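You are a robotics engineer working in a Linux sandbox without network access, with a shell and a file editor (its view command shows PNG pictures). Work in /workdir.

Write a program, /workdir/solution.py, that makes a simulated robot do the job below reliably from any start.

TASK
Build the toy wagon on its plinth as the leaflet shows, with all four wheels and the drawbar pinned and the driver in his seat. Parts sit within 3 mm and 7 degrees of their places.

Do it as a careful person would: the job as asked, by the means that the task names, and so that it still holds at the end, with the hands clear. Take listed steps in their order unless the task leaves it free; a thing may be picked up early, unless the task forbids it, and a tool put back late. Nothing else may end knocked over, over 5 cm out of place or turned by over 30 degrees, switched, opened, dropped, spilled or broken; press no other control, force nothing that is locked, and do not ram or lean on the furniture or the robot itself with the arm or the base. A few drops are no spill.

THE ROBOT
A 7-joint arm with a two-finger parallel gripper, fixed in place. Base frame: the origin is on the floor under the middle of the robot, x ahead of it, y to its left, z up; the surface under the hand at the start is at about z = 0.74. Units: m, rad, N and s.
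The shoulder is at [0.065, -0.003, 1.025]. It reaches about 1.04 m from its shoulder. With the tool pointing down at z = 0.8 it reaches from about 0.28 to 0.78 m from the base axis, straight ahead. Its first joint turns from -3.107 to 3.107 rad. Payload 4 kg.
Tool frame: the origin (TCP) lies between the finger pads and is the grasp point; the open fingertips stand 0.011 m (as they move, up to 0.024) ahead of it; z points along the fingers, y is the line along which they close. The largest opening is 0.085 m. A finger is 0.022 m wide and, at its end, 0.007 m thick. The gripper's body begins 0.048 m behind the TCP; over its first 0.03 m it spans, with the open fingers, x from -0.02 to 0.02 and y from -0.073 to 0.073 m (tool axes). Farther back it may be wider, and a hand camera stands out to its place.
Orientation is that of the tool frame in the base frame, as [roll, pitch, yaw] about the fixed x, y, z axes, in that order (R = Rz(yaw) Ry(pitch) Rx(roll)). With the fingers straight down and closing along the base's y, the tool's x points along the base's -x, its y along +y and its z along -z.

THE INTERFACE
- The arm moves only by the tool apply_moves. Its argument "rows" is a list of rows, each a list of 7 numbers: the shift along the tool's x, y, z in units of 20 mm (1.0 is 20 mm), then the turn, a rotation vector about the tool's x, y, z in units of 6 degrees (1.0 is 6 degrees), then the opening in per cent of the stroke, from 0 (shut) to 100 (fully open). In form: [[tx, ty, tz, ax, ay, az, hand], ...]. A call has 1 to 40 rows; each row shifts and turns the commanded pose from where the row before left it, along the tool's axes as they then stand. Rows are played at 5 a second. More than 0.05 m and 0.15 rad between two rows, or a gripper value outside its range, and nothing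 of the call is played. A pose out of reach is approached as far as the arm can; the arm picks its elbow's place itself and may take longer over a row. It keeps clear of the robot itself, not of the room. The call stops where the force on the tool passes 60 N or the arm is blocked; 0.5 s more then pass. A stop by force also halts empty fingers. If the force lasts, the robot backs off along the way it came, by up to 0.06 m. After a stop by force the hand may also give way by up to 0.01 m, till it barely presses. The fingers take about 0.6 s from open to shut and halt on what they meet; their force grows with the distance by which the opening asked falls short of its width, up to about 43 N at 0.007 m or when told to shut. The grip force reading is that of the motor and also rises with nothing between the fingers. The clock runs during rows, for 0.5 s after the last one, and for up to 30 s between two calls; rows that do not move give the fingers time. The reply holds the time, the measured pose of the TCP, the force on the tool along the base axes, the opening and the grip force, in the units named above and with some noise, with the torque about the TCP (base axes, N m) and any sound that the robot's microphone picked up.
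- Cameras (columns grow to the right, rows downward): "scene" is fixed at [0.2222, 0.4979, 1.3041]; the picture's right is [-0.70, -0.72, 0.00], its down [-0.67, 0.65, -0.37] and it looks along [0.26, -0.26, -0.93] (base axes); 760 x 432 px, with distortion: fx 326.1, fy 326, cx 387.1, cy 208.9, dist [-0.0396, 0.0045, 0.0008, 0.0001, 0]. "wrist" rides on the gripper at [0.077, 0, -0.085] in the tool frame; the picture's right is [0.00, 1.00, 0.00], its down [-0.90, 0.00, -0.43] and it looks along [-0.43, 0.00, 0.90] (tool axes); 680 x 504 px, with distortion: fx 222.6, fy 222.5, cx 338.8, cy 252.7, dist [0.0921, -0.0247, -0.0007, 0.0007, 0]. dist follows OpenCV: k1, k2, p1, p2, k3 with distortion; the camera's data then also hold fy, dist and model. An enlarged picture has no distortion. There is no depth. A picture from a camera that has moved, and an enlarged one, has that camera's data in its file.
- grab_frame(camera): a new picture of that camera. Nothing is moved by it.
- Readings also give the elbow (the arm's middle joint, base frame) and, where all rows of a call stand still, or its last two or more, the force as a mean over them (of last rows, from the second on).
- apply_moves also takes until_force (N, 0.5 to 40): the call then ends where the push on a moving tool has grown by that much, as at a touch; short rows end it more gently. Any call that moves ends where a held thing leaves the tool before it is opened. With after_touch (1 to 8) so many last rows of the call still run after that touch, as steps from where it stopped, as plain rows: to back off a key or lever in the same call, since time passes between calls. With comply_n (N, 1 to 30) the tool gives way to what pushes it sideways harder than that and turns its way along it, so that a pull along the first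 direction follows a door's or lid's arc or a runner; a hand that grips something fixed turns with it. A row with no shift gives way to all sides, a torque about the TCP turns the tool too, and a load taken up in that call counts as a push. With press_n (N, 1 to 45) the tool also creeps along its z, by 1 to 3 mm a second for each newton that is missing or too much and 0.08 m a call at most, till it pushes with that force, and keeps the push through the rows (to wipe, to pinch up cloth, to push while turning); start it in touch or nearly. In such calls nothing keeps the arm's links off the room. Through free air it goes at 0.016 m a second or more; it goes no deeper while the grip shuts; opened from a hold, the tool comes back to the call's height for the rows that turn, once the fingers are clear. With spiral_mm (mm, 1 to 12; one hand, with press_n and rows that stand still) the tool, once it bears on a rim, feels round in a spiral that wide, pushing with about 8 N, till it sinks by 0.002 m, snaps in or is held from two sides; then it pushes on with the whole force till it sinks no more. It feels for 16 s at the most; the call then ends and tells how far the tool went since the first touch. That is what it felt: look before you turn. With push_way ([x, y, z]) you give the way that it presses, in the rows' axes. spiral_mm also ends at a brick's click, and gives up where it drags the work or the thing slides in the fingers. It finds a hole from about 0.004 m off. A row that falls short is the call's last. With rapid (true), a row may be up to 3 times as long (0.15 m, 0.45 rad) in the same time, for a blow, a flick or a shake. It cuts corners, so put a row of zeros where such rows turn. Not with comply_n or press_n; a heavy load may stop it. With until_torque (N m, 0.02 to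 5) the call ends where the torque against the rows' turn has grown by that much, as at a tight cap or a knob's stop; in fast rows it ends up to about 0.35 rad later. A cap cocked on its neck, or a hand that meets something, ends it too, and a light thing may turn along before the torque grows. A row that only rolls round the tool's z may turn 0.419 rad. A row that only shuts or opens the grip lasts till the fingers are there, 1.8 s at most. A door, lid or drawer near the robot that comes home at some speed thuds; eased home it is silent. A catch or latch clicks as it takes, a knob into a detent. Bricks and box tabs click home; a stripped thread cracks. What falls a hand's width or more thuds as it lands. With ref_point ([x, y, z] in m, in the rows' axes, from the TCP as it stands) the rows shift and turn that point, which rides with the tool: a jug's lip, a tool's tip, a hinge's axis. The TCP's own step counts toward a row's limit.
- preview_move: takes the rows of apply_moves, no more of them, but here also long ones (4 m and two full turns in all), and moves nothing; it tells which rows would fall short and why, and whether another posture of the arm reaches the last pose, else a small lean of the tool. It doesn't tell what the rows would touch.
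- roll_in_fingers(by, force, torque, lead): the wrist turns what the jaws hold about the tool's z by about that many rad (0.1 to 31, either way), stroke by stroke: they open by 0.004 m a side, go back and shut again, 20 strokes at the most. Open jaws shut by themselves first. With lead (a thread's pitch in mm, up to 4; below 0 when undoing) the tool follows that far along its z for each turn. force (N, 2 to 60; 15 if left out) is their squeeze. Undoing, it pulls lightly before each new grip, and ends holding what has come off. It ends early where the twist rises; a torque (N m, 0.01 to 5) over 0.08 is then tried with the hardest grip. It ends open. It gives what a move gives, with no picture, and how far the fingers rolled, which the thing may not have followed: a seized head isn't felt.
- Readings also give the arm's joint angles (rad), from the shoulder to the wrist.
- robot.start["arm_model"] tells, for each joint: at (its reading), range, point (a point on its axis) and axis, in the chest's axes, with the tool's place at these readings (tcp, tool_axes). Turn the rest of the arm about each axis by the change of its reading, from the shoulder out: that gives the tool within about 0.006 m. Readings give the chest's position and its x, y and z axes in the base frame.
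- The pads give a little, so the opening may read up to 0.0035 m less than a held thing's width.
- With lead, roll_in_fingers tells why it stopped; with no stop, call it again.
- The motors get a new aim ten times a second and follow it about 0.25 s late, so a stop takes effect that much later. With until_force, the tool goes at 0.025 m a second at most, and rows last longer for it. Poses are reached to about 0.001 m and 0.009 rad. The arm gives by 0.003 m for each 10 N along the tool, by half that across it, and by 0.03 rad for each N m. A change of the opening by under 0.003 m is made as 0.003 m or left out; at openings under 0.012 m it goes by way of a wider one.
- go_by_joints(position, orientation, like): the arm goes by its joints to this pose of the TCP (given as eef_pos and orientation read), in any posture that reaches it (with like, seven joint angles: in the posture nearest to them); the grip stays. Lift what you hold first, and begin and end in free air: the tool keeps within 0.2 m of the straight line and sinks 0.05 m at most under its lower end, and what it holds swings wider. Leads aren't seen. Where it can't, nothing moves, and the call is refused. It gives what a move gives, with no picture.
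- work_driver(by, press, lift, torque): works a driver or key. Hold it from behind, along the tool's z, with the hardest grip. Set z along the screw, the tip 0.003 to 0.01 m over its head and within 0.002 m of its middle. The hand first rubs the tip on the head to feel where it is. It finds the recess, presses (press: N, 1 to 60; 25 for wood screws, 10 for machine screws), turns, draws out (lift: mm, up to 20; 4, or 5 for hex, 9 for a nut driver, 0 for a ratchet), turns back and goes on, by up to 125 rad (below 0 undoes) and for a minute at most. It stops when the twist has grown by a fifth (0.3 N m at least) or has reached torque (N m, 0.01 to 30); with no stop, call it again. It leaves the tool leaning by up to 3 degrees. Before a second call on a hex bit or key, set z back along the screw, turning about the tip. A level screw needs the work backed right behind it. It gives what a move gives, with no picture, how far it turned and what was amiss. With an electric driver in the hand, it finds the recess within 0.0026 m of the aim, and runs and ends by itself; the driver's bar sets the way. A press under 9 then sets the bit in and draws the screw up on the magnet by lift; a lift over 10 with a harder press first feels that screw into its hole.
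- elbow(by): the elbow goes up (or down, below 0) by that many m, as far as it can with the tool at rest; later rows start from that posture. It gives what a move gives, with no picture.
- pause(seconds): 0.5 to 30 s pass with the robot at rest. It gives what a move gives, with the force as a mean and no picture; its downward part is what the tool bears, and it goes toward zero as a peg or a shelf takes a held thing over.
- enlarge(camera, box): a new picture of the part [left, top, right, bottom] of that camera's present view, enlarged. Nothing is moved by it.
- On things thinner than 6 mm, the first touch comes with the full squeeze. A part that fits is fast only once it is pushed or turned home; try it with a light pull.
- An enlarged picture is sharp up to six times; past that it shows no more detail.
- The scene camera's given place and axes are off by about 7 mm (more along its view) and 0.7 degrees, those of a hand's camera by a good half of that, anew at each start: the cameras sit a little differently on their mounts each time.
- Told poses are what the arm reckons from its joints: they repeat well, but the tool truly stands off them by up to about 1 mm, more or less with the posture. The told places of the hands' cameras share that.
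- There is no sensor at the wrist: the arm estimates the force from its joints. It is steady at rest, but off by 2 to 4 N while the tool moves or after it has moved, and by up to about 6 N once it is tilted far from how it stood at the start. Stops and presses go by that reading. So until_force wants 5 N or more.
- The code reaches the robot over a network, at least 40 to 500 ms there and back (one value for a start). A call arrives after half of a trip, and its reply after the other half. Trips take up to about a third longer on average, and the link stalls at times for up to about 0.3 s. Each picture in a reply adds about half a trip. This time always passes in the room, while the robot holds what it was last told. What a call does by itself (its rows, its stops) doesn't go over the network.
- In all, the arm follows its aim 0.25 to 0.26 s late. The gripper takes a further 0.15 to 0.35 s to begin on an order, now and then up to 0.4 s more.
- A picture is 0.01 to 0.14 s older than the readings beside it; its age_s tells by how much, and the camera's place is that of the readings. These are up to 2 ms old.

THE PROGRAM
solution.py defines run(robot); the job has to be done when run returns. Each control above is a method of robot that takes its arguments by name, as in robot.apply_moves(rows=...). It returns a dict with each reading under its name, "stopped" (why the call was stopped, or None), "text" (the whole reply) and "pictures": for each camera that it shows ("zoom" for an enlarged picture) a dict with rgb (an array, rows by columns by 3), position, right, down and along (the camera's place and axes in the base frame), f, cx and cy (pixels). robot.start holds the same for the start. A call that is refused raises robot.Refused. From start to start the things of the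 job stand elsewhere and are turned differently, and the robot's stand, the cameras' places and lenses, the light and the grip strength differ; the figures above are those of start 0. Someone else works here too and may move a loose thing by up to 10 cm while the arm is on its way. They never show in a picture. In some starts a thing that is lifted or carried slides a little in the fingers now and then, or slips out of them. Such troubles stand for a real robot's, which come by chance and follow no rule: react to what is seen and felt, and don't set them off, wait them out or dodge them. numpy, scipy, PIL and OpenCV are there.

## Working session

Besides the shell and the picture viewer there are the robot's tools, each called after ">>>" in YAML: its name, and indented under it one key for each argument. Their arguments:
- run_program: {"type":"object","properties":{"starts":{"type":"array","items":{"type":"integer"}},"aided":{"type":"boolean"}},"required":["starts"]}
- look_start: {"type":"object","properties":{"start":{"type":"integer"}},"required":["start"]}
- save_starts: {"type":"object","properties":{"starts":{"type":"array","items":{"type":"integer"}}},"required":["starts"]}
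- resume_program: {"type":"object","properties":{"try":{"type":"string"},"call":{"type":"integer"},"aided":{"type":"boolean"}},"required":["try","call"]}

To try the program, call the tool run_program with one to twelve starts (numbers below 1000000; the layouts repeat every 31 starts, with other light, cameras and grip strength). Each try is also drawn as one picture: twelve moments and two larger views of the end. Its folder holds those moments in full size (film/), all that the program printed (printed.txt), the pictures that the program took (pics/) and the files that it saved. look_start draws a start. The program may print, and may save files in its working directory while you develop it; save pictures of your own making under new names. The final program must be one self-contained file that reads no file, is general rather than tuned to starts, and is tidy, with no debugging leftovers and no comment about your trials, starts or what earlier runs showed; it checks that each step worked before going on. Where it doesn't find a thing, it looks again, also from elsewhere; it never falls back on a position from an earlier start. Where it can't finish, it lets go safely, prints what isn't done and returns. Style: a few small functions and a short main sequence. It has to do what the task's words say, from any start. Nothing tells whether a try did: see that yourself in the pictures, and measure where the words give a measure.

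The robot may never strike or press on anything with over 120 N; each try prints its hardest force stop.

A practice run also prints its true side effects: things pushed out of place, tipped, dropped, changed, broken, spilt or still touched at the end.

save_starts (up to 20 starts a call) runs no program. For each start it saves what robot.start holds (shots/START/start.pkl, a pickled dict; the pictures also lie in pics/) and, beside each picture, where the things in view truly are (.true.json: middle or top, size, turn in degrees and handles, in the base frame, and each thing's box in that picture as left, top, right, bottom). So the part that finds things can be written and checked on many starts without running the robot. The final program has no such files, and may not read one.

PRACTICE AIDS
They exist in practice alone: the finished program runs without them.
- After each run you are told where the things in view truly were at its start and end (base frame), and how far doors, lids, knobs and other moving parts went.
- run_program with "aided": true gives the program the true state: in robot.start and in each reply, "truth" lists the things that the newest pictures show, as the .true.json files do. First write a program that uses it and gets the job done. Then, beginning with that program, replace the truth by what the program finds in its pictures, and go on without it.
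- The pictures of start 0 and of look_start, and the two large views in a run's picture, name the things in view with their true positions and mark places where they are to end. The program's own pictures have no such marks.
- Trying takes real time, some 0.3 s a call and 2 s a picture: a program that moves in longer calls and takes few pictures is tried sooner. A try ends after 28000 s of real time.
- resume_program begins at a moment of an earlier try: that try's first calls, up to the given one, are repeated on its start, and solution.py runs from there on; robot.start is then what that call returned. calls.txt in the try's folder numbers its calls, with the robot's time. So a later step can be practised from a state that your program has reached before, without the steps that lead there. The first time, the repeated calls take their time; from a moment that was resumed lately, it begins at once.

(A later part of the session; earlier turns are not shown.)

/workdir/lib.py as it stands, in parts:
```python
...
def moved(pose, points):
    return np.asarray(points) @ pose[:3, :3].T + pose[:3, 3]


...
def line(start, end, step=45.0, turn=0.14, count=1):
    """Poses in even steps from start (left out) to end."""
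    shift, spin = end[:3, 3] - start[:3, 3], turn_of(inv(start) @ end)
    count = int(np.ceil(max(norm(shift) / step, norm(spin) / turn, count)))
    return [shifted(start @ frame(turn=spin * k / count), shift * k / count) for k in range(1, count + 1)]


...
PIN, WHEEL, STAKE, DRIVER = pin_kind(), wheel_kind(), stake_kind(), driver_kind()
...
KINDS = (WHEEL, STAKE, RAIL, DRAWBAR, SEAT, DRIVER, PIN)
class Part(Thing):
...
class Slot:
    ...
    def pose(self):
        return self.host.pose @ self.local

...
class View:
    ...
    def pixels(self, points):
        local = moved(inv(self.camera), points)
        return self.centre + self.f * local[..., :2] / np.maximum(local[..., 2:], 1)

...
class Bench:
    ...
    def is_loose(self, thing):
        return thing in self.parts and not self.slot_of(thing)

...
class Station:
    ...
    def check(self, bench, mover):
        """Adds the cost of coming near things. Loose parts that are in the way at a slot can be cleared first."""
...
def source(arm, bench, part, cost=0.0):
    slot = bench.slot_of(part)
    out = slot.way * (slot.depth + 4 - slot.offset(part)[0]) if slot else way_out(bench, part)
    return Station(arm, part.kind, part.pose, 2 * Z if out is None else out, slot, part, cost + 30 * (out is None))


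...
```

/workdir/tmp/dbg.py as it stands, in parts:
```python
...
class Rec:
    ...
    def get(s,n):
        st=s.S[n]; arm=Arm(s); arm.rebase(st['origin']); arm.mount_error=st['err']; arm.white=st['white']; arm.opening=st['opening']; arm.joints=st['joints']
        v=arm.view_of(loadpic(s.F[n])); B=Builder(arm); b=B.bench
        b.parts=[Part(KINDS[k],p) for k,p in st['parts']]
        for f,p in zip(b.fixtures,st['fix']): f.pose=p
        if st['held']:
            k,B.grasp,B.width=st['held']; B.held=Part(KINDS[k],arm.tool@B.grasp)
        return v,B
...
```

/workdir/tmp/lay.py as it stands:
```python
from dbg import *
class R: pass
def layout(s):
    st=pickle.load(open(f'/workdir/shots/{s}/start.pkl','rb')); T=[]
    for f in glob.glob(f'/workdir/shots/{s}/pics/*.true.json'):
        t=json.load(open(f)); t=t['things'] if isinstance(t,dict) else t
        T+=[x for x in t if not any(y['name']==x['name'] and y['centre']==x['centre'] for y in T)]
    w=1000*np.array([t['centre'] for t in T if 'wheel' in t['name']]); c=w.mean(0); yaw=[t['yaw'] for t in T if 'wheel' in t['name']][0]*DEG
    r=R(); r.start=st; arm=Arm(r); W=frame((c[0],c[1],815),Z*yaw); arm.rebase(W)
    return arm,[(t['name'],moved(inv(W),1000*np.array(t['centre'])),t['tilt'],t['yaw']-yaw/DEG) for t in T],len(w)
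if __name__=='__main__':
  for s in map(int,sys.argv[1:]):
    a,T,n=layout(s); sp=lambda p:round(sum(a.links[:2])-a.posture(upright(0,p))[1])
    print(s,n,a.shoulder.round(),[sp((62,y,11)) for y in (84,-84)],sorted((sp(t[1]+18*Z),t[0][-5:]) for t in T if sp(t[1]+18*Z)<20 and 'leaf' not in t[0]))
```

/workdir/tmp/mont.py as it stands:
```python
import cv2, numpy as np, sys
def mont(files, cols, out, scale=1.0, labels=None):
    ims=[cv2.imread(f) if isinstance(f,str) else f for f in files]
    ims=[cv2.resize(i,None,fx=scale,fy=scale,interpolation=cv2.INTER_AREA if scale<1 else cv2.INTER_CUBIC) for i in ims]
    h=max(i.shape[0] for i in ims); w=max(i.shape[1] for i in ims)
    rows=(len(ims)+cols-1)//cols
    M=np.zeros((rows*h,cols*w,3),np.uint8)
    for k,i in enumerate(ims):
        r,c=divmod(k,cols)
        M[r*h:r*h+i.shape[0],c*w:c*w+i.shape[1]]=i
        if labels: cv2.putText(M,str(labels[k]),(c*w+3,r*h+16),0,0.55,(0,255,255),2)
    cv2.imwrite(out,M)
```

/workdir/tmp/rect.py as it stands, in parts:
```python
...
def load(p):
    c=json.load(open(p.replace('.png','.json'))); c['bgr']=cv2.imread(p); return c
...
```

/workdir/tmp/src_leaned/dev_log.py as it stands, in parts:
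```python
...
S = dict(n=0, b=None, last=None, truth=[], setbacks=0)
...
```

```bash
cd /workdir && cat src/50_bench.py src/dev_log.py src/dev_x.py; cat tmp/lg.sh tmp/dbg.py tmp/show.py tmp/ed.py; ls runs | tail -30
```

```text
# ---------------------------------------------------------------- what is where

FREE, LEVEL = (6, 6, 6, 12, 12, 12), (5, 5, 0.2, 0.3, 0.3, 10)  # spreads of a part at any pose, and of one at rest
SURE = 0.5  # the share of a part's edges that has to be seen


def square(size):
    return np.ones((int(size) | 1,) * 2, np.uint8)


def outline_guesses(kind, view, evidence, pixel, level):
    """For each way that the kind can lie, the poses whose outlines take in most evidence around the pixel."""
    middle = view.at_height(pixel, level + 6)
    scale = 56 * view.grain(middle) / norm(np.ptp(kind.shape.corners, axis=0))
    window = cv2.warpAffine(evidence, np.c_[np.eye(2) * scale, 64 - pixel * scale], (128, 128))
    for up in kind.ups:
        trials = []
        for yaw in range(0, 360, 360 if kind.is_round and up[0] == 0 else 8):
            thing = Thing(kind.shape, kind.lying(up, yaw * DEG, middle - 6 * Z))
            stamp = view.draw(np.zeros((88, 88), np.float32), thing, [kind.colour], pixel - 44 / scale, scale)
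            _, merit, _, spot = cv2.minMaxLoc(cv2.matchTemplate(window, stamp, cv2.TM_CCORR))
            shift = view.at_height(pixel + (np.array(spot) - 20) / scale, level + 6) - middle
            trials.append((merit / scale ** 2, Part(kind, shifted(thing.pose, shift))))
        merits = np.array([trial[0] for trial in trials])
        peaks = np.all([merits >= np.roll(merits, k) for k in range(-6, 7)], axis=0)
        yield from (trials[k] for k in np.flatnonzero(peaks))


def coverage(part, evidence):
    """From 0 to 1, how well a part's outline and the evidence near it cover each other in the views."""
    agreed = disputed = 0
    for view, marks in evidence.items():
        own = view.draw(np.zeros(marks.shape, np.uint8), part, [part.kind.colour])
        gap = cv2.distanceTransform(1 - own, cv2.DIST_L2, 3)
        agreed += np.sum(marks[gap == 0] > 0)
        disputed += np.sum(marks[gap == 0] < 0) + np.sum(marks[(gap > 1) & (gap < 6 / view.grain(part.middle))] > 0)
    return agreed / (agreed + disputed + 1)


class Bench:
    """The jig around the chassis, the parts that have been seen, and the places where they belong."""

    def __init__(self):
        self.chassis = chassis = Thing(CHASSIS, frame())
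        self.leaflet = Thing(Shape(100).box((-4, 30), (62, 500), (0, 330)), frame((133, 0, BENCH), Y * 25 * DEG))
        self.floors = [Thing(Shape(100).box(xs, ys, (-thickness, 0)), frame(Z * top)) for xs, ys, top, thickness in (
            ((-96, 96), (-36, 36), 0, 1), (BOARD_X, BOARD_Y, BOARD, 60), ((-250, 400), (-560, 560), BENCH, 200))]
        self.fixtures = [chassis, self.leaflet, Thing(block_shape(73, 43, 23), frame(Z * -40))]
        self.parts, self.holders = [], []
        for x, y in product((-50, 40), (-195, 195)):
            self.holders += [Slot(WHEEL, self.add_block((x, y, -51), 31.8, 15.9), frame(Z * 19, X * np.pi / 2), Z * 11)]
        for kind, top, half, holes, radius, depth, drop in (
                (STAKE, (-17.5, 322.5, -48), (39, 39), list(product((-22.5, 22.5), repeat=2)), 5.6, 12, 3),
                (PIN, (-130, 305, -34), (13.9, 55.9), [(0, -40), (0, 0), (0, 40)], 3, 26, 8),
                (PIN, (-130, -285, -34), (13.9, 35.9), [(0, -20), (0, 20)], 3, 26, 8)):
            block = self.add_block(top, *half, holes, radius)
            self.holders += [Slot(kind, block, frame((*hole, -depth)), Z * depth, drop) for hole in holes]
        block = self.add_block((-160, -150, -50), 11.9, 31.9, [(0, -18), (0, 18)], 4.5)
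        self.holders += [Slot(SEAT, block, frame(), Z * 10, 3)]
        self.homes = {fixture: fixture.pose for fixture in self.fixtures}
        self.places = [
            *(Slot(WHEEL, chassis, frame((x, side * 60.5, AXLE), X * np.pi / 2), Y * side * 39.5)
              for x, side in AXLE_ENDS),
            *(Slot(PIN, chassis, frame((x, side * 77.5, AXLE - 20)), Z * 26, is_tight=True) for x, side in AXLE_ENDS),
            Slot(DRAWBAR, chassis, frame((*HITCH_HOLE, -21.6)), X * -26),
            Slot(PIN, chassis, frame((*HITCH_HOLE, -26)), Z * 26, is_tight=True),
            *(Slot(STAKE, chassis, frame((*hole, -12)), Z * 12) for hole in STAKE_HOLES),
            *(Slot(RAIL, chassis, frame((37, y, 49.1)), Z * 12) for y in (28, -28)),
            Slot(SEAT, chassis, frame((-52, 0, 0)), Z * 10),
            Slot(DRIVER, chassis, frame((-52, 0, 8)), Z * 10)]

    def add_block(self, top, half_x, half_y, holes=(), radius=0):
        self.fixtures.append(Thing(block_shape(half_x, half_y, top[2] - BOARD, holes, radius), frame(top)))
        return self.fixtures[-1]

    def others(self, *left_out):
        return [thing for thing in self.fixtures + self.parts if thing not in left_out]

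    def slot_of(self, part):
        return next((slot for slot in self.places + self.holders if slot.holds(part)), None)

    def is_loose(self, thing):
        return thing in self.parts and not self.slot_of(thing)

    def part_in(self, slot):
        return next((part for part in self.parts if slot.holds(part)), None)

    def is_filled(self, slot):
        part = self.part_in(slot)
        return part is not None and np.all(np.array(slot.offset(part)) < (2.0, 2.2, 6 * DEG))

    def open_places(self):
        return [slot for slot in self.places if not self.is_filled(slot)]

    def missing(self):
        return [kind for kind in KINDS if sum(part.kind is kind for part in self.parts) < kind.count]

    def evidence(self, view, colour):
        """1 where the view shows the colour and nothing known accounts for it, 0 where it can't tell, else -1."""
        rgb = view.blurred(1.0)
        like, (covered, owned) = likeness(rgb, colour), np.zeros((2, *rgb.shape[:2]), np.uint8)
        deck, board, bench = self.floors
        if colour == BROWN:
            around = cv2.morphologyEx(rgb[..., 1], cv2.MORPH_CLOSE, square(22 * view.f / (view.eye[2] - BOARD)))
            like = np.minimum(like, np.clip((1 - rgb[..., 1] / (around + 1)) / 0.22, 0, 1))
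        if colour == WOOD:
            view.draw(view.draw(owned, bench), board, ())
        alike = (WOOD, BROWN, RED, BLUE, YELLOW) if colour in (WOOD, BROWN) else (colour,)
        if WOOD in alike:
            view.draw(view.draw(owned, self.chassis), deck, None if colour == WOOD else ())
        for thing in (self.leaflet, view.fingers, *(part for part in self.parts if part.kind.colour in alike)):
            view.draw(owned, thing)
        for thing in self.others():
            view.draw(covered, thing)
        return np.float32(np.maximum(2 * like - 1, covered - 1.0) * (cv2.dilate(owned, square(3 + view.f / 90)) == 0))

    def patches(self, view, evidence):
        """The middles of the patches of evidence that are about as large as a part, with the levels under them."""
        _, _, stats, centres = cv2.connectedComponentsWithStats(
            cv2.morphologyEx(np.uint8(evidence > 0.2), cv2.MORPH_OPEN, square(2 + view.f / 300)))
        for area, pixel in sorted(zip(stats[1:, 4], centres[1:]), key=lambda patch: -patch[0])[:12]:
            points = np.array([view.at_height(pixel, floor.pose[2, 3] + 6) for floor in self.floors])
            levels = [floor.pose[2, 3] for floor, point in zip(self.floors, points) if floor.distance([point]) < 35]
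            if self.floors[1].distance([points[1] - 36 * Z]) < -20:
                levels.remove(BENCH)
            if levels and 70 < area * view.grain(points[1]) ** 2 < 12000:
                yield pixel, levels

    def identify(self, colour, evidence, view, pixel, levels):
        """The part that explains a patch best in all views."""
        guesses = [guess for kind, level in product(KINDS, levels) if kind.colour == colour
                   for guess in outline_guesses(kind, view, evidence[view], pixel, level)]
        guesses = sorted((guess for guess in guesses if self.misfit(guess[1]) < 9), key=lambda guess: -guess[0])
        parts = [part for merit, part in guesses[:10] if merit > 0.7 * guesses[0][0]]
        for part in parts:
            gloss = 0.3 * (colour == YELLOW)  # the share of a part that may mirror the jig
            part.score = self.measure(part, list(evidence)) * min(coverage(part, evidence) / (1 - gloss), 1)
            part.score /= 1 + (self.misfit(part) / 5) ** 4
        return max(parts, key=lambda part: part.score, default=None)

    def misfit(self, part):
        """How far a part would float above, or sink into, what is around it."""
        return abs(clearance(part.shape.balls, part.pose, self.others(part) + self.floors)[0])

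    def measure(self, part, views):
        """Fits a loose part to views from several places, level with what it lies on if that fits too."""
        others = self.others(part)
        part.pose, score = fit(part, views, FREE if len(views) > 1 else LEVEL, others, reach=5)
        rested = self.rested(part)
        if rested is not None:
            pose, level_score = fit(Thing(part.shape, rested), views, LEVEL, others, reach=2)
            if level_score > 0.85 * score:
                part.pose, score = pose, max(score, level_score)
        return score

    def rested(self, part):
        """The part's pose set right onto a floor, or None if it doesn't seem to rest on one."""
        up, kind = part.pose[2, :3], part.kind
        turns = [frame(turn=Z * heading(up) * kind.is_round) @ flip for flip in kind.flips]
        nearest = max(np.vstack([moved(turn, kind.ups) for turn in turns]), key=up.dot)
        pose = frame(part.middle, turn_between(part.pose[:3, :3] @ nearest, Z)) @ shifted(part.pose, -part.middle)
        foot = Thing(part.shape, pose).corners[:, 2].min()
        level = min((floor.pose[2, 3] for floor in self.floors), key=lambda top: abs(top - foot))
        return shifted(pose, Z * (level - foot)) if nearest @ up > np.cos(7 * DEG) and -5 < foot - level < 3 else None

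    def refit(self, host, views, *held):
        """Fits the chassis or a holder as the views show it, and takes along what it holds."""
        home = self.homes[host]
        spread = (1.5, 1.5, 0.1 if host is self.chassis else 0.8, 0.05, 0.05, 0.4)
        pose, score = fit(Thing(host.shape, home), views, spread, [*self.others(host), *held], 3.5, home)
        if DEBUG: print('   host', (pose - self.homes[host])[:3, 3].round(1), round(turn_of(pose)[2] / DEG, 2), round(score, 2))
        if score > SURE:
            for part in [self.part_in(slot) for slot in self.places + self.holders if slot.host is host]:
                if part is not None:
                    part.pose = pose @ inv(host.pose) @ part.pose
            host.pose = pose
        return score > SURE

    def examine(self, slot, views):
        """Notes whether the views show a part in the slot, and how deep it sits."""
        along, across = (3, 0.4) if self.refit(slot.host, views) else (0.7, 1.5)
        self.parts = [part for part in self.parts if not slot.holds(part)]
        spread, fits = np.r_[np.where(slot.way, along, across), 2, 2, 2], []
        least = 0.85 * edge_count(Part(slot.kind, slot.pose), views, self.others())
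        for out in np.arange(0, slot.depth - 1, 5.5):
            part = Part(slot.kind, shifted(slot.pose, slot.way * out))
            part.pose, part.score = fit(part, views, spread, self.others(), reach=3, least=least)
            fits.append(part)
            if part.score > 0.8:
                break
        part = max(fits, key=lambda part: part.score + 0.05 * (part is fits[0]))
        if DEBUG: print('   examine', slot.kind.name, slot.pose[:3, 3].round(), np.round(np.array(slot.offset(part)) / (1, 1, DEG), 1), round(part.score, 2))
        if part.score > SURE and slot.holds(part):
            self.parts.append(part)

    def track(self, views):
        """Follows the loose parts that the views take in, and forgets those that are no longer where they were."""
        for part in list(filter(self.is_loose, self.parts)):
            others = self.others(part)
            if any(view.shows(part.corners, others).mean() > 0.6 for view in views):
                part.pose, score = fit(part, views, LEVEL, others)
                if DEBUG: print('   track', part.kind.name, part.middle.round(1), round(score, 2))
                if score < SURE:
                    self.parts.remove(part)

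    def discover(self, views):
        """Adds the loose parts that the views show. Gives those that are in doubt, the likeliest first."""
        doubts = []
        for colour in (RED, BLUE, YELLOW, BROWN) + (WOOD,) * (STAKE in self.missing()):
            evidence = {view: self.evidence(view, colour) for view in views}
            for view in views:
                tried = [(-99, -99)]
                while patch := next((p for p in self.patches(view, evidence[view]) if norm(p[0] - tried).min() > 3), None):
                    tried.append(patch[0])
                    part = self.identify(colour, evidence, view, *patch)
                    if DEBUG and part: print('   blob', part.kind.name, part.middle.round(1), part.pose[2, :3].round(2), round(part.score, 2))
                    if part is not None and part.score > (0.45 if part.kind in self.missing() else 0.6):
                        self.parts.append(part)
                        evidence = {each: self.evidence(each, colour) for each in views}
                    elif part is not None:
                        doubts.append(part)
        return sorted((part for part in doubts if part.score > 0.05), key=lambda part: -part.score)
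import pickle, time, builtins, traceback
_run = run
RESUME = None      # (run folder, call)
EXPERIMENT = None  # function of the builder
MAX_CALLS, MAX_TIME, MAX_SETBACKS = 1100, 5400, 7
S = dict(n=0, b=None, last=None, truth=[], setbacks=0)
class Watchdog(BaseException): pass
def truth_of(word, near=None):
    o = inv(S['b'].arm.origin)
    T = [(t['name'][:12], moved(o, 1000 * np.array(t['centre'])).round(1), t.get('tilt')) for t in S['truth'] if word in t['name']]
    return T if near is None else min(T, key=lambda t: norm(t[1] - near), default=None)
def restore(robot, folder, call):
    d = pickle.load(open(f'/workdir/runs/{folder}/states.pkl', 'rb'))
    st = [s for s in d['states'] if s['n'] <= call][-1]
    later = [s for s in d['states'] if s['n'] == call + 1]
    st = later[0] if later else st
    class Old: start = d['start']
    S['start'] = d['start']
    arm = Arm(Old); arm.robot = robot; arm.rebase(st['origin']); arm.mount_error = st['err']; arm.white = st['white']
    B = Builder(arm); b = B.bench
    b.parts = [Part(KINDS[k], p) for k, p in st['parts']]
    for f, p in zip(b.fixtures, st['fix']): f.pose = p
    if st['held']:
        k, B.grasp, B.width = st['held']; B.held = Part(KINDS[k], arm.tool @ B.grasp)
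    arm.note(robot.pause(seconds=0.5)); arm.asked = 0 if st['held'] else arm.opening
    return B
def run(robot):
    log = open('log.txt', 'w'); states = []; t0 = time.time(); brief = []
    S['n'] = first = RESUME[1] if RESUME else 0; S['start'] = dict(robot.start)
    def pr(*a):
        line = ' '.join(str(x) for x in a)
        log.write(f"{S['n']:4d} {line}\n"); log.flush()
        if not line.startswith((' ', 'STEP')): brief.append(f"{S['n']}:{line}")
        S['setbacks'] += line.startswith('Setback')
        if S['setbacks'] > MAX_SETBACKS: S['setbacks'] = -99; raise Watchdog('setbacks')
    globals()['print'] = pr
    np.set_printoptions(suppress=True, precision=2, linewidth=200)
    class Spy:
        def __getattr__(self, k):
            f = getattr(robot, k)
            if k in ('start', 'Refused'): return f
            def call(**kw):
                if S['n'] - first > MAX_CALLS or time.time() - t0 > MAX_TIME: raise Watchdog('calls or time')
                r = f(**kw); S['n'] += 1; S['last'] = r
                if r.get('truth'): S['truth'] = r['truth']
                if r.get('stopped'): pr('      stopped:', str(r['stopped'])[11:60])
                if S['b']:
                    b = S['b']; a = b.arm
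                    states.append(dict(n=S['n'], call=k, origin=a.origin, mount=a.mount, err=a.mount_error, white=a.white, opening=a.opening, joints=a.joints,
                        parts=[(KINDS.index(p.kind), p.pose) for p in b.bench.parts], fix=[f.pose for f in b.bench.fixtures],
                        held=b.held and (KINDS.index(b.held.kind), b.grasp, b.width), truth=r.get('truth'),
                        pos=np.array(r['pictures']['zoom']['position']) if k == 'enlarge' else None))
                return r
            return call
    init = Builder.__init__
    def spy_init(self, *a):
        init(self, *a); S['b'] = self
    Builder.__init__ = spy_init
    try:
        if RESUME: (EXPERIMENT or build)(restore(Spy(), *RESUME))
        else: _run(Spy())
    except Watchdog as w:
        pr('WATCHDOG', w)
    except Exception:
        pr('CRASH', traceback.format_exc()[-700:])
    pickle.dump(dict(states=states, start=S['start']), open('states.pkl', 'wb'))
    builtins.print(' | '.join(brief)[-1500:], f"| {S['n'] - first} calls {time.time()-t0:.0f}s cpu {time.process_time():.0f}s")
RESUME = ('018_start28', 117)
def EXPERIMENT(B):
    arm = B.arm
    slot = B.bench.places[6]
    t0 = arm.tool.copy()
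    def err(): return (B.in_hand().pose - slot.pose)[:3, 3]
    def path(P, **kw):
        arm.note(arm.robot.apply_moves(rows=[[*(d @ t0[:3, :3] / 20), 0, 0, 0, 0] for d in np.diff(np.vstack([0 * Z, P]), axis=0)], **kw))
    def shift(d, step=5, **kw):
        n = int(np.ceil(norm(d) / step)); path([d * (k + 1) / n for k in range(n)], **kw)
    ch = Thing(CHASSIS, frame())
    def roll():
        v = arm.look(CHASSIS.corners)
        ch.pose, sc = fit(ch, [v], (1, 1, 1, 5, 1, 0.5), [*B.bench.parts, B.in_hand()], 5, frame((0, 42, -40)))
        return (turn_of(ch.pose) / DEG).round(1), 'rel', (moved(inv(ch.pose @ slot.local), B.in_hand().pose[:3, 3])).round(1), float(round(sc, 2))
    arm.set_fingers(26); arm.move(shifted(arm.tool, 25 * Z)); pin = Part(PIN, shifted(slot.pose, 20 * Z))
    tool = upright(np.pi / 2, slot.pose[:3, 3] + (0, 6, 20 + 35 + fingertip(14)))
    arm.move(shifted(tool, 25 * Z)); print('  ', roll())
    v = arm.look(pin.corners); pin.pose, sc = fit(pin, [v], (.2, .2, 3, .2, .2, .2), [], 3); print('  ', (pin.pose - slot.pose)[:3, 3], pin.pose[:3, 2] / DEG, sc)
    arm.move(shifted(tool, 8 * Z), 5); arm.move(tool, 2); arm.set_fingers(0); B.grasp = inv(arm.tool) @ pin.pose
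    feed = 3
    for k in range(12):
        c = frame(B.in_hand().pose[:3, 3]); e = err() * (1, 1, 0)
        P = [c @ frame(-(Z * feed + e) * (i + 1) / 32, Z * 0.145 * (1, 2, 1, 0, -1, -2, -1, 0)[i % 8]) @ inv(c) @ arm.tool for i in range(32)]
        arm.follow(P); b = err(); f = arm.force; r = roll()
        print('  ', round(feed, 1), b, f.round(1), *r, truth_of('pin', slot.pose[:3, 3])[1:])
        feed = min(3 + 1.2 * (r[0][0] + 0.8), r[2][2] + 1)
        if f[2] > 10 or r[2][2] < 0.3: break
    B.sight_held()
#!/bin/bash
# lg.sh run from to : log lines without survey noise
awk -v a=${2:-0} -v b=${3:-9999} '$1>=a && $1<=b' /workdir/runs/$1/log.txt | awk '{c[$1]++; L[NR]=$0; N[NR]=$1} END{for(i=1;i<=NR;i++) if(c[N[i]]<20 || L[i] !~ /host|examine|blob/) print L[i]}' | grep -v -E "${4:-zzzz}" | sed -E 's/ +/ /g; s/\.0\b//g; s/\[ /[/g; s/the force on the tool.*/force/' | cut -c1-170
import sys,json,glob,time,pickle; sys.path.insert(0,'/workdir'); sys.path.insert(0,'/workdir/tmp')
from lib import *
import lib
from mont import mont
np.set_printoptions(precision=2,suppress=True,linewidth=170)
def loadpic(f):
    c=json.load(open(f.replace('.png','.json'))); c['rgb']=cv2.imread(f)[...,::-1].copy()
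    for k in('position','right','down','along'): c[k]=np.array(c[k])
    return c
def overlay(view,things,others=(),gain=1.3,sc=1,im=None):
    if im is None: im=cv2.resize(np.clip(view.rgb[...,::-1]*gain,0,255).astype(np.uint8),None,fx=sc,fy=sc,interpolation=cv2.INTER_CUBIC)
    for t in things:
        p,o,g,f,gr=match_edges(t,view,[x for x in others if x is not t],0.6)
        for q,gg,ff,r in zip(view.pixels(p),g,f,gr):
            cv2.circle(im,tuple(np.round(((q+0.5)*sc-0.5)*8).astype(int)),8,(0,255,0) if ff and abs(gg)<0.3+0.8*r else (255,0,255),-1,cv2.LINE_AA,3)
    return im
def survey(s):
    d=pickle.load(open(f'/workdir/data/survey/{s}.pkl','rb'))
    V=[View(dict(rgb=v['rgb'],f=v['f'],cx=v['centre'][0],cy=v['centre'][1]),v['camera'],Thing(finger_shape(85),v['tool']),d['white']) for v in d['views']]
    T=[]
    for v in d['views']:
        tr=v['truth']; tr=tr['things'] if isinstance(tr,dict) else tr
        for t in tr:
            c=moved(inv(d['W']),1000*np.array(t['centre']))
            if not any(n==t['name'] and norm(c-q)<9 for n,q,_ in T): T.append((t['name'],c,t))
    return d,V,T
class Rec:
    def __init__(s,run):
        s.dir='/workdir/runs/'+run; d=pickle.load(open(s.dir+'/states.pkl','rb')); s.start=d['start']; d['states']=[x for x in d['states'] if x['pos'] is not None]; s.S={x['n']:x for x in d['states']}
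        F=sorted(glob.glob(s.dir+'/pics/*_zoom.png'),key=lambda f:int(f.split('/')[-1].split('_')[0]))
        k=next(i for i,f in enumerate(F) if np.allclose(json.load(open(f[:-3]+'json'))['position'],d['states'][0]['pos'],atol=1e-6))
        s.F=dict(zip(s.S,F[k:]))
    def get(s,n):
        st=s.S[n]; arm=Arm(s); arm.rebase(st['origin']); arm.mount_error=st['err']; arm.white=st['white']; arm.opening=st['opening']; arm.joints=st['joints']
        v=arm.view_of(loadpic(s.F[n])); B=Builder(arm); b=B.bench
        b.parts=[Part(KINDS[k],p) for k,p in st['parts']]
        for f,p in zip(b.fixtures,st['fix']): f.pose=p
        if st['held']:
            k,B.grasp,B.width=st['held']; B.held=Part(KINDS[k],arm.tool@B.grasp)
        return v,B
    def raw(s,n): return cv2.imread(s.F[n])
    def truth(s,n):
        st=s.S[n]; return [(t['name'],moved(inv(st['origin']),1000*np.array(t['centre'])).round(1),t['tilt'],round(t['yaw']-heading(st['origin'][:3,0])/DEG)) for t in st['truth'] or []]
from dbg import *
# show.py run:n ... : pictures with the model as it stood one call later
ims=[];L=[]
for a in sys.argv[1:]:
    run,n=a.split(':'); n=int(n); R=Rec(run); v,B=R.get(n)
    nx=[s for s in pickle.load(open(R.dir+'/states.pkl','rb'))['states'] if s['n']==n+1]
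    if nx:
        st=nx[0]; B.bench.parts=[Part(KINDS[k],p) for k,p in st['parts']]
        for f,p in zip(B.bench.fixtures,st['fix']): f.pose=p
        if st['held'] and B.held: B.held.pose=B.arm.tool@st['held'][1]
    T=B.bench.parts+([B.held] if B.held else [])
    ims.append(overlay(v,T,B.bench.others()+T[-1:],gain=150/np.percentile(v.rgb,70))); L.append(a)
    if B.held: print(a,[t for t in R.truth(n) if norm(t[1]-B.held.middle)<40],B.held.middle)
mont(ims,min(len(ims),2 if len(ims)<5 else 3),'/workdir/tmp/a.png',0.85 if len(ims)<5 else 0.7,L)
def sub(f,a,b,n=1):
    f='/workdir/src/'+f; import glob; f=glob.glob(f+'*')[0]
    s=open(f).read(); assert a in s,(f,a); open(f,'w').write(s.replace(a,b,n))
def cut(f,a,b,new):
    f='/workdir/src/'+f; import glob; f=glob.glob(f+'*')[0]
    s=open(f).read(); i=s.index(a); j=s.index(b,i+1) if b else len(s); open(f,'w').write(s[:i]+new+s[j:])
015_start28
016_start28
017_start28
018_start28
019_start28
020_start28
021_start0
021_start20
021_start28
022_start2
022_start28
022_start9
023_start0
023_start10
023_start12
023_start17
023_start4
023_start5
023_start6
023_start9
026_start1
026_start12
026_start16
026_start17
026_start19
026_start2
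026_start24
026_start27
026_start3
026_start30
```

```bash
cd /workdir && tmp/lg.sh 026_start17 455 520 'host|examine'; echo; tmp/lg.sh 026_start2 420 470 'host|examine'; echo; tmp/lg.sh 026_start3 385 440 'host|examine'
```

```text
 455 track drawbar [-105.4 431.5 -58.3] 0.76
 459 shut 16.1 of 16 [-0.2 -0.2 -0. ] [1.3 -0.1 0.9]
 463 (loose [-0.5 0.1 0.4] [-0.2 -0.7 0.3] 0.94 0.9
 463 in hand [-0.2 0.1 -0. ] [-0.2 -0.4 0.3] 0.9 1
 466 pushed [1.6 0.4 0.1] of 26 [0.9 0.1 -1.6]
 467 pushed [-0.1 0.3 0.4] of 26 [0.3 0.3 1.7]
 471 STEP 9 linchpin
 471 Shove linchpin [40. 333. -57.] [-0. -80. 0.] [0.09 0.33 -0.94]
 474 stopped: row 21: force
 479 blob linchpin [39.7 320.2 -57.6] [0.99 -0.01 0.14] 0.76
 479 STEP 9 linchpin
 483 blob linchpin [39.7 320.2 -57.6] [0.99 -0.07 0.14] 0.89
 483 STEP 9 linchpin
 483 Shove linchpin [40. 320. -58.] [-0. -70. 0.] [-0.09 0.33 -0.94]
 486 stopped: row 18: force
 491 blob linchpin [39.9 312.6 -57.6] [0.99 -0.07 0.14] 0.8
 491 STEP 9 linchpin
 495 blob linchpin [40.2 312.5 -57.6] [0.99 -0.04 0.14] 0.78
 495 STEP 9 linchpin
 495 Shove linchpin [40. 312. -58.] [-0. -60. 0.] [-0.09 0.33 -0.94]
 498 stopped: row 15: force
 503 blob linchpin [39.7 305.3 -57.6] [0.99 0.06 0.14] 0.8
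 503 STEP 9 linchpin
 507 blob linchpin [39.9 305.4 -57.6] [0.99 0.07 0.14] 0.78
 507 STEP 9 linchpin
 507 Shove linchpin [40. 305. -58.] [22. 12. 0.] [-0.2 0.74 -0.64]
 515 blob linchpin [40.2 305.2 -57.6] [0.98 0.1 0.14] 0.84
 515 STEP 9 linchpin
 519 blob linchpin [40. 305.1 -57.6] [0.98 0.09 0.15] 0.86
 519 STEP 9 linchpin
 519 Shove linchpin [40. 305. -58.] [21. -21. 0.] [-0.2 0.74 -0.64]

 421 STEP 9 linchpin
 425 blob linchpin [-68.6 281.6 -55.9] [1. 0.07 0. ] 0.93
 425 STEP 9 linchpin
 425 Shove linchpin [-69. 282. -56.] [-6. -24. 0.] [0.55 -0.15 -0.82]
 433 blob linchpin [-63.4 265.1 -57.6] [0.99 0.04 0.14] 0.94
 433 STEP 9 linchpin
 433 Shove linchpin [-63. 265. -58.] [-11. -11. 0.] [-0.2 0.74 -0.64]
 441 blob linchpin [-63.3 265.4 -57.6] [0.99 0.07 0.14] 0.92
 441 STEP 9 linchpin
 441 Shove linchpin [-63. 265. -58.] [-11. -11. 0.] [-0.2 0.74 -0.64]
 449 blob linchpin [-63.3 265.3 -57.6] [0.99 -0. 0.14] 0.92
 449 STEP 9 linchpin
 449 Shove linchpin [-63. 265. -58.] [-11. -11. 0.] [-0.2 0.74 -0.64]
 457 blob linchpin [-63.3 265.2 -57.5] [0.98 0.13 0.14] 0.93
 457 STEP 9 linchpin
 457 Shove linchpin [-63. 265. -58.] [-11. -11. 0.] [-0.2 0.74 -0.64]
 465 blob linchpin [-63.3 265.5 -57.6] [0.99 -0.01 0.14] 0.91
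 465 STEP 9 linchpin
 465 Shove linchpin [-63. 265. -58.] [-11. -11. 0.] [-0.2 0.74 -0.64]

 388 blob linchpin [-95.7 285. -56. ] [1. -0.04 -0. ] 0.82
 388 STEP 9 linchpin
 388 Shove linchpin [-96. 285. -56.] [14. -14. 0.] [-0.54 0.54 -0.64]
 391 stopped: row 6: force
 396 blob linchpin [-92.8 284.6 -57.6] [0.99 0.07 0.14] 0.88
 396 STEP 9 linchpin
 396 Shove linchpin [-93. 285. -58.] [11. -11. 0.] [-0.54 0.54 -0.64]
 398 stopped: row 8: force
 399 Setback: something is in the way
 407 track side rail [9.4 -347.8 -57.9] 0.97
 407 track side rail [-205.9 -285.2 -57.8] 0.86
 407 track seat [-80.4 -384.9 -42.1] 0.94
 407 track driver [-115.5 -166.9 -36.5] 0.79
 407 track linchpin [-93.3 284.9 -57.6] 0.83
 411 track side rail [9.4 -351.3 -57.9] 0.86
 411 track seat [-81.5 -389.9 -42.1] 0.68
 411 track driver [-115.8 -168.3 -36.5] 0.78
 411 track linchpin [-94.3 284.9 -57.6] 0.64
 411 STEP 9 linchpin
 415 blob linchpin [-92.9 284.6 -57.6] [0.99 -0.03 0.14] 0.84
 415 STEP 9 linchpin
 415 Shove linchpin [-93. 285. -58.] [10. 0. 0.] [-0.2 0.74 -0.64]
 423 blob linchpin [-93. 284.6 -57.6] [0.99 -0.07 0.14] 0.88
 423 STEP 9 linchpin
 423 Shove linchpin [-93. 285. -58.] [10. 0. 0.] [-0.2 0.74 -0.64]
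 431 blob linchpin [-92.9 284.6 -57.6] [0.99 0.03 0.14] 0.88
 431 STEP 9 linchpin
 431 Shove linchpin [-93. 285. -58.] [10. 0. 0.] [-0.2 0.74 -0.64]
 439 blob linchpin [-92.9 284.8 -57.6] [0.99 0.03 0.15] 0.87
 439 STEP 9 linchpin
 439 Shove linchpin [-93. 285. -58.] [10. 0. 0.] [-0.2 0.74 -0.64]
```

```bash
cd /workdir/tmp && python show.py 026_start17:507 026_start2:441 026_start3:423 026_start3:388 && cat t8.py
```

```text
import sys,os; sys.path.insert(0,'/workdir/tmp')
from lay import *
def world(s):
    arm,T,_=layout(s); B=Builder(arm); b=B.bench
    b.parts=[Part(h.kind,h.pose) for h in b.holders if h.kind in (WHEEL,STAKE)]
    for n,c,tilt,yaw in T:
        k=next((k for k in (PIN,RAIL,DRAWBAR,SEAT,DRIVER) if k.name in n),None)
        if not k: continue
        p=frame(turn=Z*yaw*DEG)@frame(turn=X*tilt*DEG) if k in(PIN,DRIVER) else frame(turn=Z*(yaw+90)*DEG)
        part=Part(k,shifted(p,c-moved(p,k.shape.middle))); r=b.rested(part)
        if r is not None: part.pose=r
        b.parts.append(part)
    return B
def dry(B,verbose=False):
    b=B.bench; n=0; notes=[]
    for slot in b.places:
      for k in range(8):
        if b.is_filled(slot): break
        parts,tr=B.choose(slot)
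        if not parts: notes.append('(missing %s)'%slot.kind.name); b.parts.append(Part(slot.kind,slot.pose)); break
        if tr is None:
            t=time.time(); sh=next(((p,x) for p in parts if b.is_loose(p) and (x:=plan_shove(B.arm,b,p))),None)
            if sh:
                p,(st,sf)=sh; notes.append('SHOVE %s %s by %s z %s %.0fs'%(p.kind.name,p.middle[:2].round(),sf[:2].round(),st[:3,2].round(1),time.time()-t)); p.pose=shifted(p.pose,sf); continue
            notes.append('NO PLAN %s for %d %s'%(parts[0].kind.name,b.places.index(slot),[(p.middle.round().tolist(),p.pose[:3,2].round(1).tolist()) for p in parts])); b.parts.remove(parts[0]); continue
        a,g,e=tr; n+=1; c=a.costs[:,g].min(),e.costs[:,g].min()
        if verbose or max(c)>13: notes.append('%s%s g%d %s %.0f>%s %.0f'%('ASIDE ' if a.kind is not slot.kind else '',a.kind.name,g,a.part.middle[:2].round().astype(int),c[0],e.pose[:2,3].round().astype(int),c[1]))
        a.part.pose=e.slot.pose if e.slot else e.pose
    return n,notes
if __name__=='__main__':
  lib.DEBUG=False
  for s in map(int,sys.argv[1:]):
    t=time.time(); n,notes=dry(world(s)); print(s,n,'%.0fs'%(time.time()-t),'; '.join(notes),flush=True)
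# notes (mm; chassis frame: origin deck centre, x=u away from robot, y=v left, z absolute)
leaflet: 1 chassis 2 wheels 3 4 pins 4 drawbar 5 its pin 6 stakes 7 rails 8 seat (back toward rails) 9 driver
deck +-100 x +-40, z799..815; holes (-88,0) (-52,+-18) (-8,+-28) (82,+-28); axles u=+-62 z=787 d12 end 88 pin hole 77.5; blocks +-12 x +-48 z775..799
stands (-50|40,+-195) 64x32x12; stake block 76x76x20 at(-18,322.5); pin blocks u=-130 top 780 holes v=265,305,345,-265,-305; seat block (-160,-152)
mat u-230..115 v+-440 top 752; table 740, edge u=-250; leaflet foot u=137, v 80..430
truth lists max 16 things. pins creep on mat. someone moves parts (seat tipped after move)
```

View /workdir/tmp/a.png

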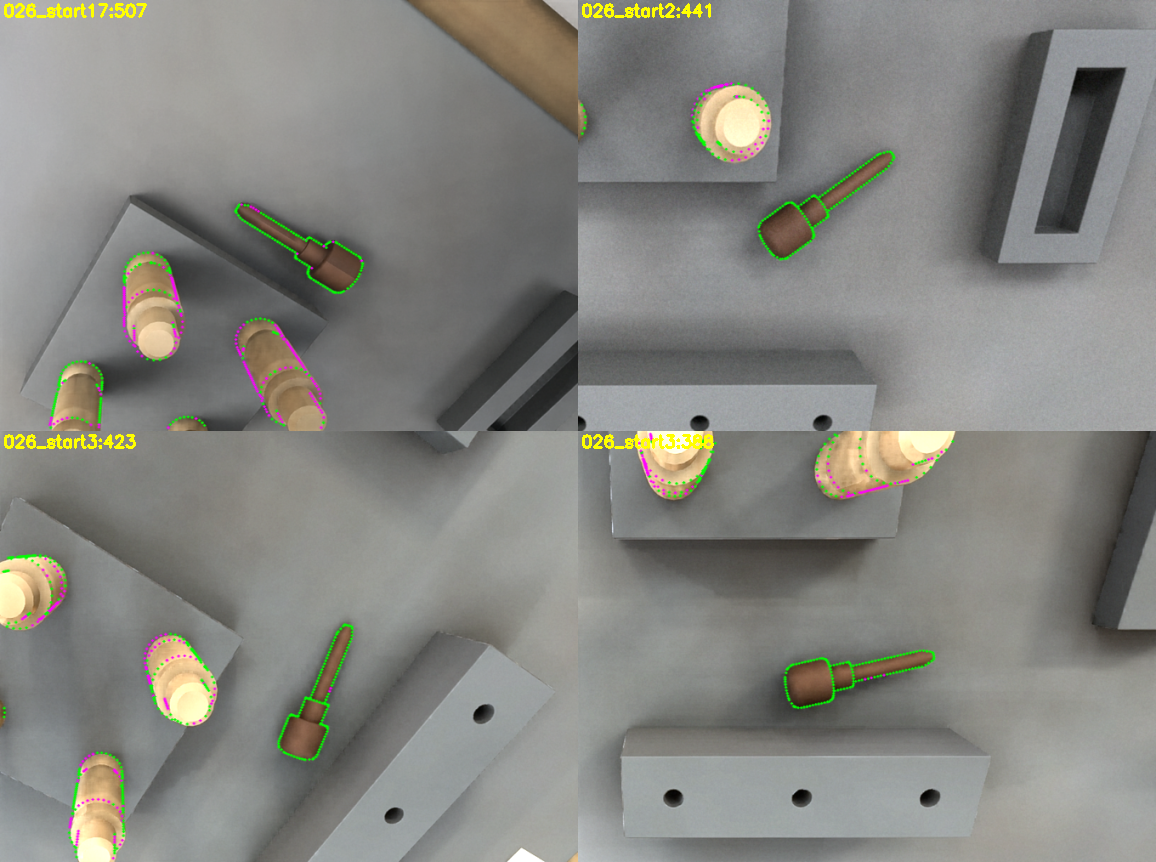

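```bash
cd /workdir/tmp && cat > f1.py <<'E'
from dbg import *
R=Rec('026_start1')
ns=[n for n,s in R.S.items() if not s['held'] and 40<s['opening']<50][:1]+[n for n,s in R.S.items() if s['held'] and s['opening']<16][:1]
ims=[]
for n in ns:
    v,B=R.get(n); print(n,B.arm.opening,v.f)
    im=np.clip(255*(v.rgb[...,::-1]/255)**0.55,0,255).astype(np.uint8).copy(); im=cv2.resize(im,None,fx=1.5,fy=1.5,interpolation=cv2.INTER_CUBIC); ims.append(im.copy())
    for c,_ in v.fingers.shape.hulls[:3]:
        p=v.pixels(moved(v.fingers.pose,c))*1.5
        for i in range(8):
            for j in range(i):
                if bin(i^j).count('1')==1: cv2.line(im,tuple(p[i].astype(int)),tuple(p[j].astype(int)),(0,255,0),1)
    ims[-1]=im
mont(ims,2,'a.png',1,[str(n) for n in ns])
lib.DEBUG=True
for run,n in (('026_start3',388),('026_start3',423),('026_start2',425),('026_start2',441),('026_start17',507)):
    R=Rec(run); v,B=R.get(n); st=[s for s in pickle.load(open(R.dir+'/states.pkl','rb'))['states'] if s['n']==n+1][0]
    B.bench.parts=[Part(KINDS[k],p) for k,p in st['parts']]
    p=[p for p in B.bench.parts if p.kind is PIN and B.bench.is_loose(p)][0]
    s=source(B.arm,B.bench,p); c0=s.costs.min(0); s.check(B.bench,p); print(run,n,p.middle,p.pose[:3,2],s.out); print(c0.round()[::2]); print(s.costs.min(0).round())
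E
python f1.py
```

```text
45 45.1 735.2
121 14.0 944.9
026_start3 388 [-95.72 284.96 -56.04] [-0.22  0.97 -0.  ] [0. 0. 2.]
[inf  4.  3.  2.  2.  1.  0.  0.  0.  1.  2.  2.  3.  4.  0.  0. inf inf inf inf inf  2.  0.  0.  0.  2. inf inf inf]
[inf inf inf inf inf inf inf inf inf inf inf inf inf inf inf inf inf inf inf inf inf inf inf inf inf inf inf inf inf inf inf inf inf inf inf inf inf inf inf inf inf inf
 inf inf inf inf inf inf inf inf inf inf inf inf inf inf inf inf]
026_start3 423 [-93.   284.63 -57.58] [-0.21  0.97  0.14] [0. 0. 2.]
[inf  3.  2.  1.  1.  1.  0.  0.  1.  2.  2.  3.  4. inf  0.  0.  4. inf inf inf  4.  1.  0.  0.  1.  3. inf inf inf]
[inf inf inf inf inf inf inf inf inf inf inf inf inf inf inf inf inf inf inf inf inf inf inf inf inf inf inf inf inf inf inf inf inf inf inf inf inf inf inf inf inf inf
 inf inf inf inf inf inf inf inf inf inf inf inf inf inf inf inf]
026_start2 425 [-68.62 281.61 -55.93] [-0.48  0.88  0.  ] [0. 0. 2.]
[inf  4.  3.  2.  2.  1.  0.  0.  0.  1.  2.  2.  3.  4.  0.  0. inf inf inf inf inf  2.  0.  0.  0.  2. inf inf inf]
[inf inf inf inf inf inf inf inf inf inf inf inf inf inf inf inf inf inf inf inf inf inf inf inf inf inf inf inf inf inf inf inf inf inf inf inf inf inf inf inf inf inf
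 inf inf inf inf inf inf inf inf inf inf inf inf inf inf inf inf]
026_start2 441 [-63.35 265.41 -57.57] [-0.57  0.81  0.14] [0. 0. 2.]
[inf  3.  2.  1.  1.  1.  0.  0.  1.  2.  2.  3.  4. inf  0.  0.  4. inf inf inf  4.  1.  0.  0.  1.  3. inf inf inf]
[inf inf inf inf inf inf inf inf inf inf inf inf inf inf inf inf inf inf inf inf inf inf inf inf inf inf inf inf inf inf inf inf inf inf inf inf inf inf inf inf inf inf
 inf inf inf inf inf inf inf inf inf inf inf inf inf inf inf inf]
026_start17 507 [ 39.89 305.37 -57.58] [ 0.02 -0.99  0.14] [0. 0. 2.]
[inf  3.  2.  1.  1.  1.  0.  0.  2.  4. 38. inf inf inf  0.  0.  4. inf inf inf  4.  1.  0.  0.  3. inf inf inf inf]
[inf inf inf inf inf inf inf inf inf inf inf inf inf inf inf inf inf inf inf inf inf inf inf inf inf inf inf inf inf inf inf inf inf inf inf inf inf inf inf inf inf inf
 inf inf inf inf inf inf inf inf inf inf inf inf inf inf inf inf]
```

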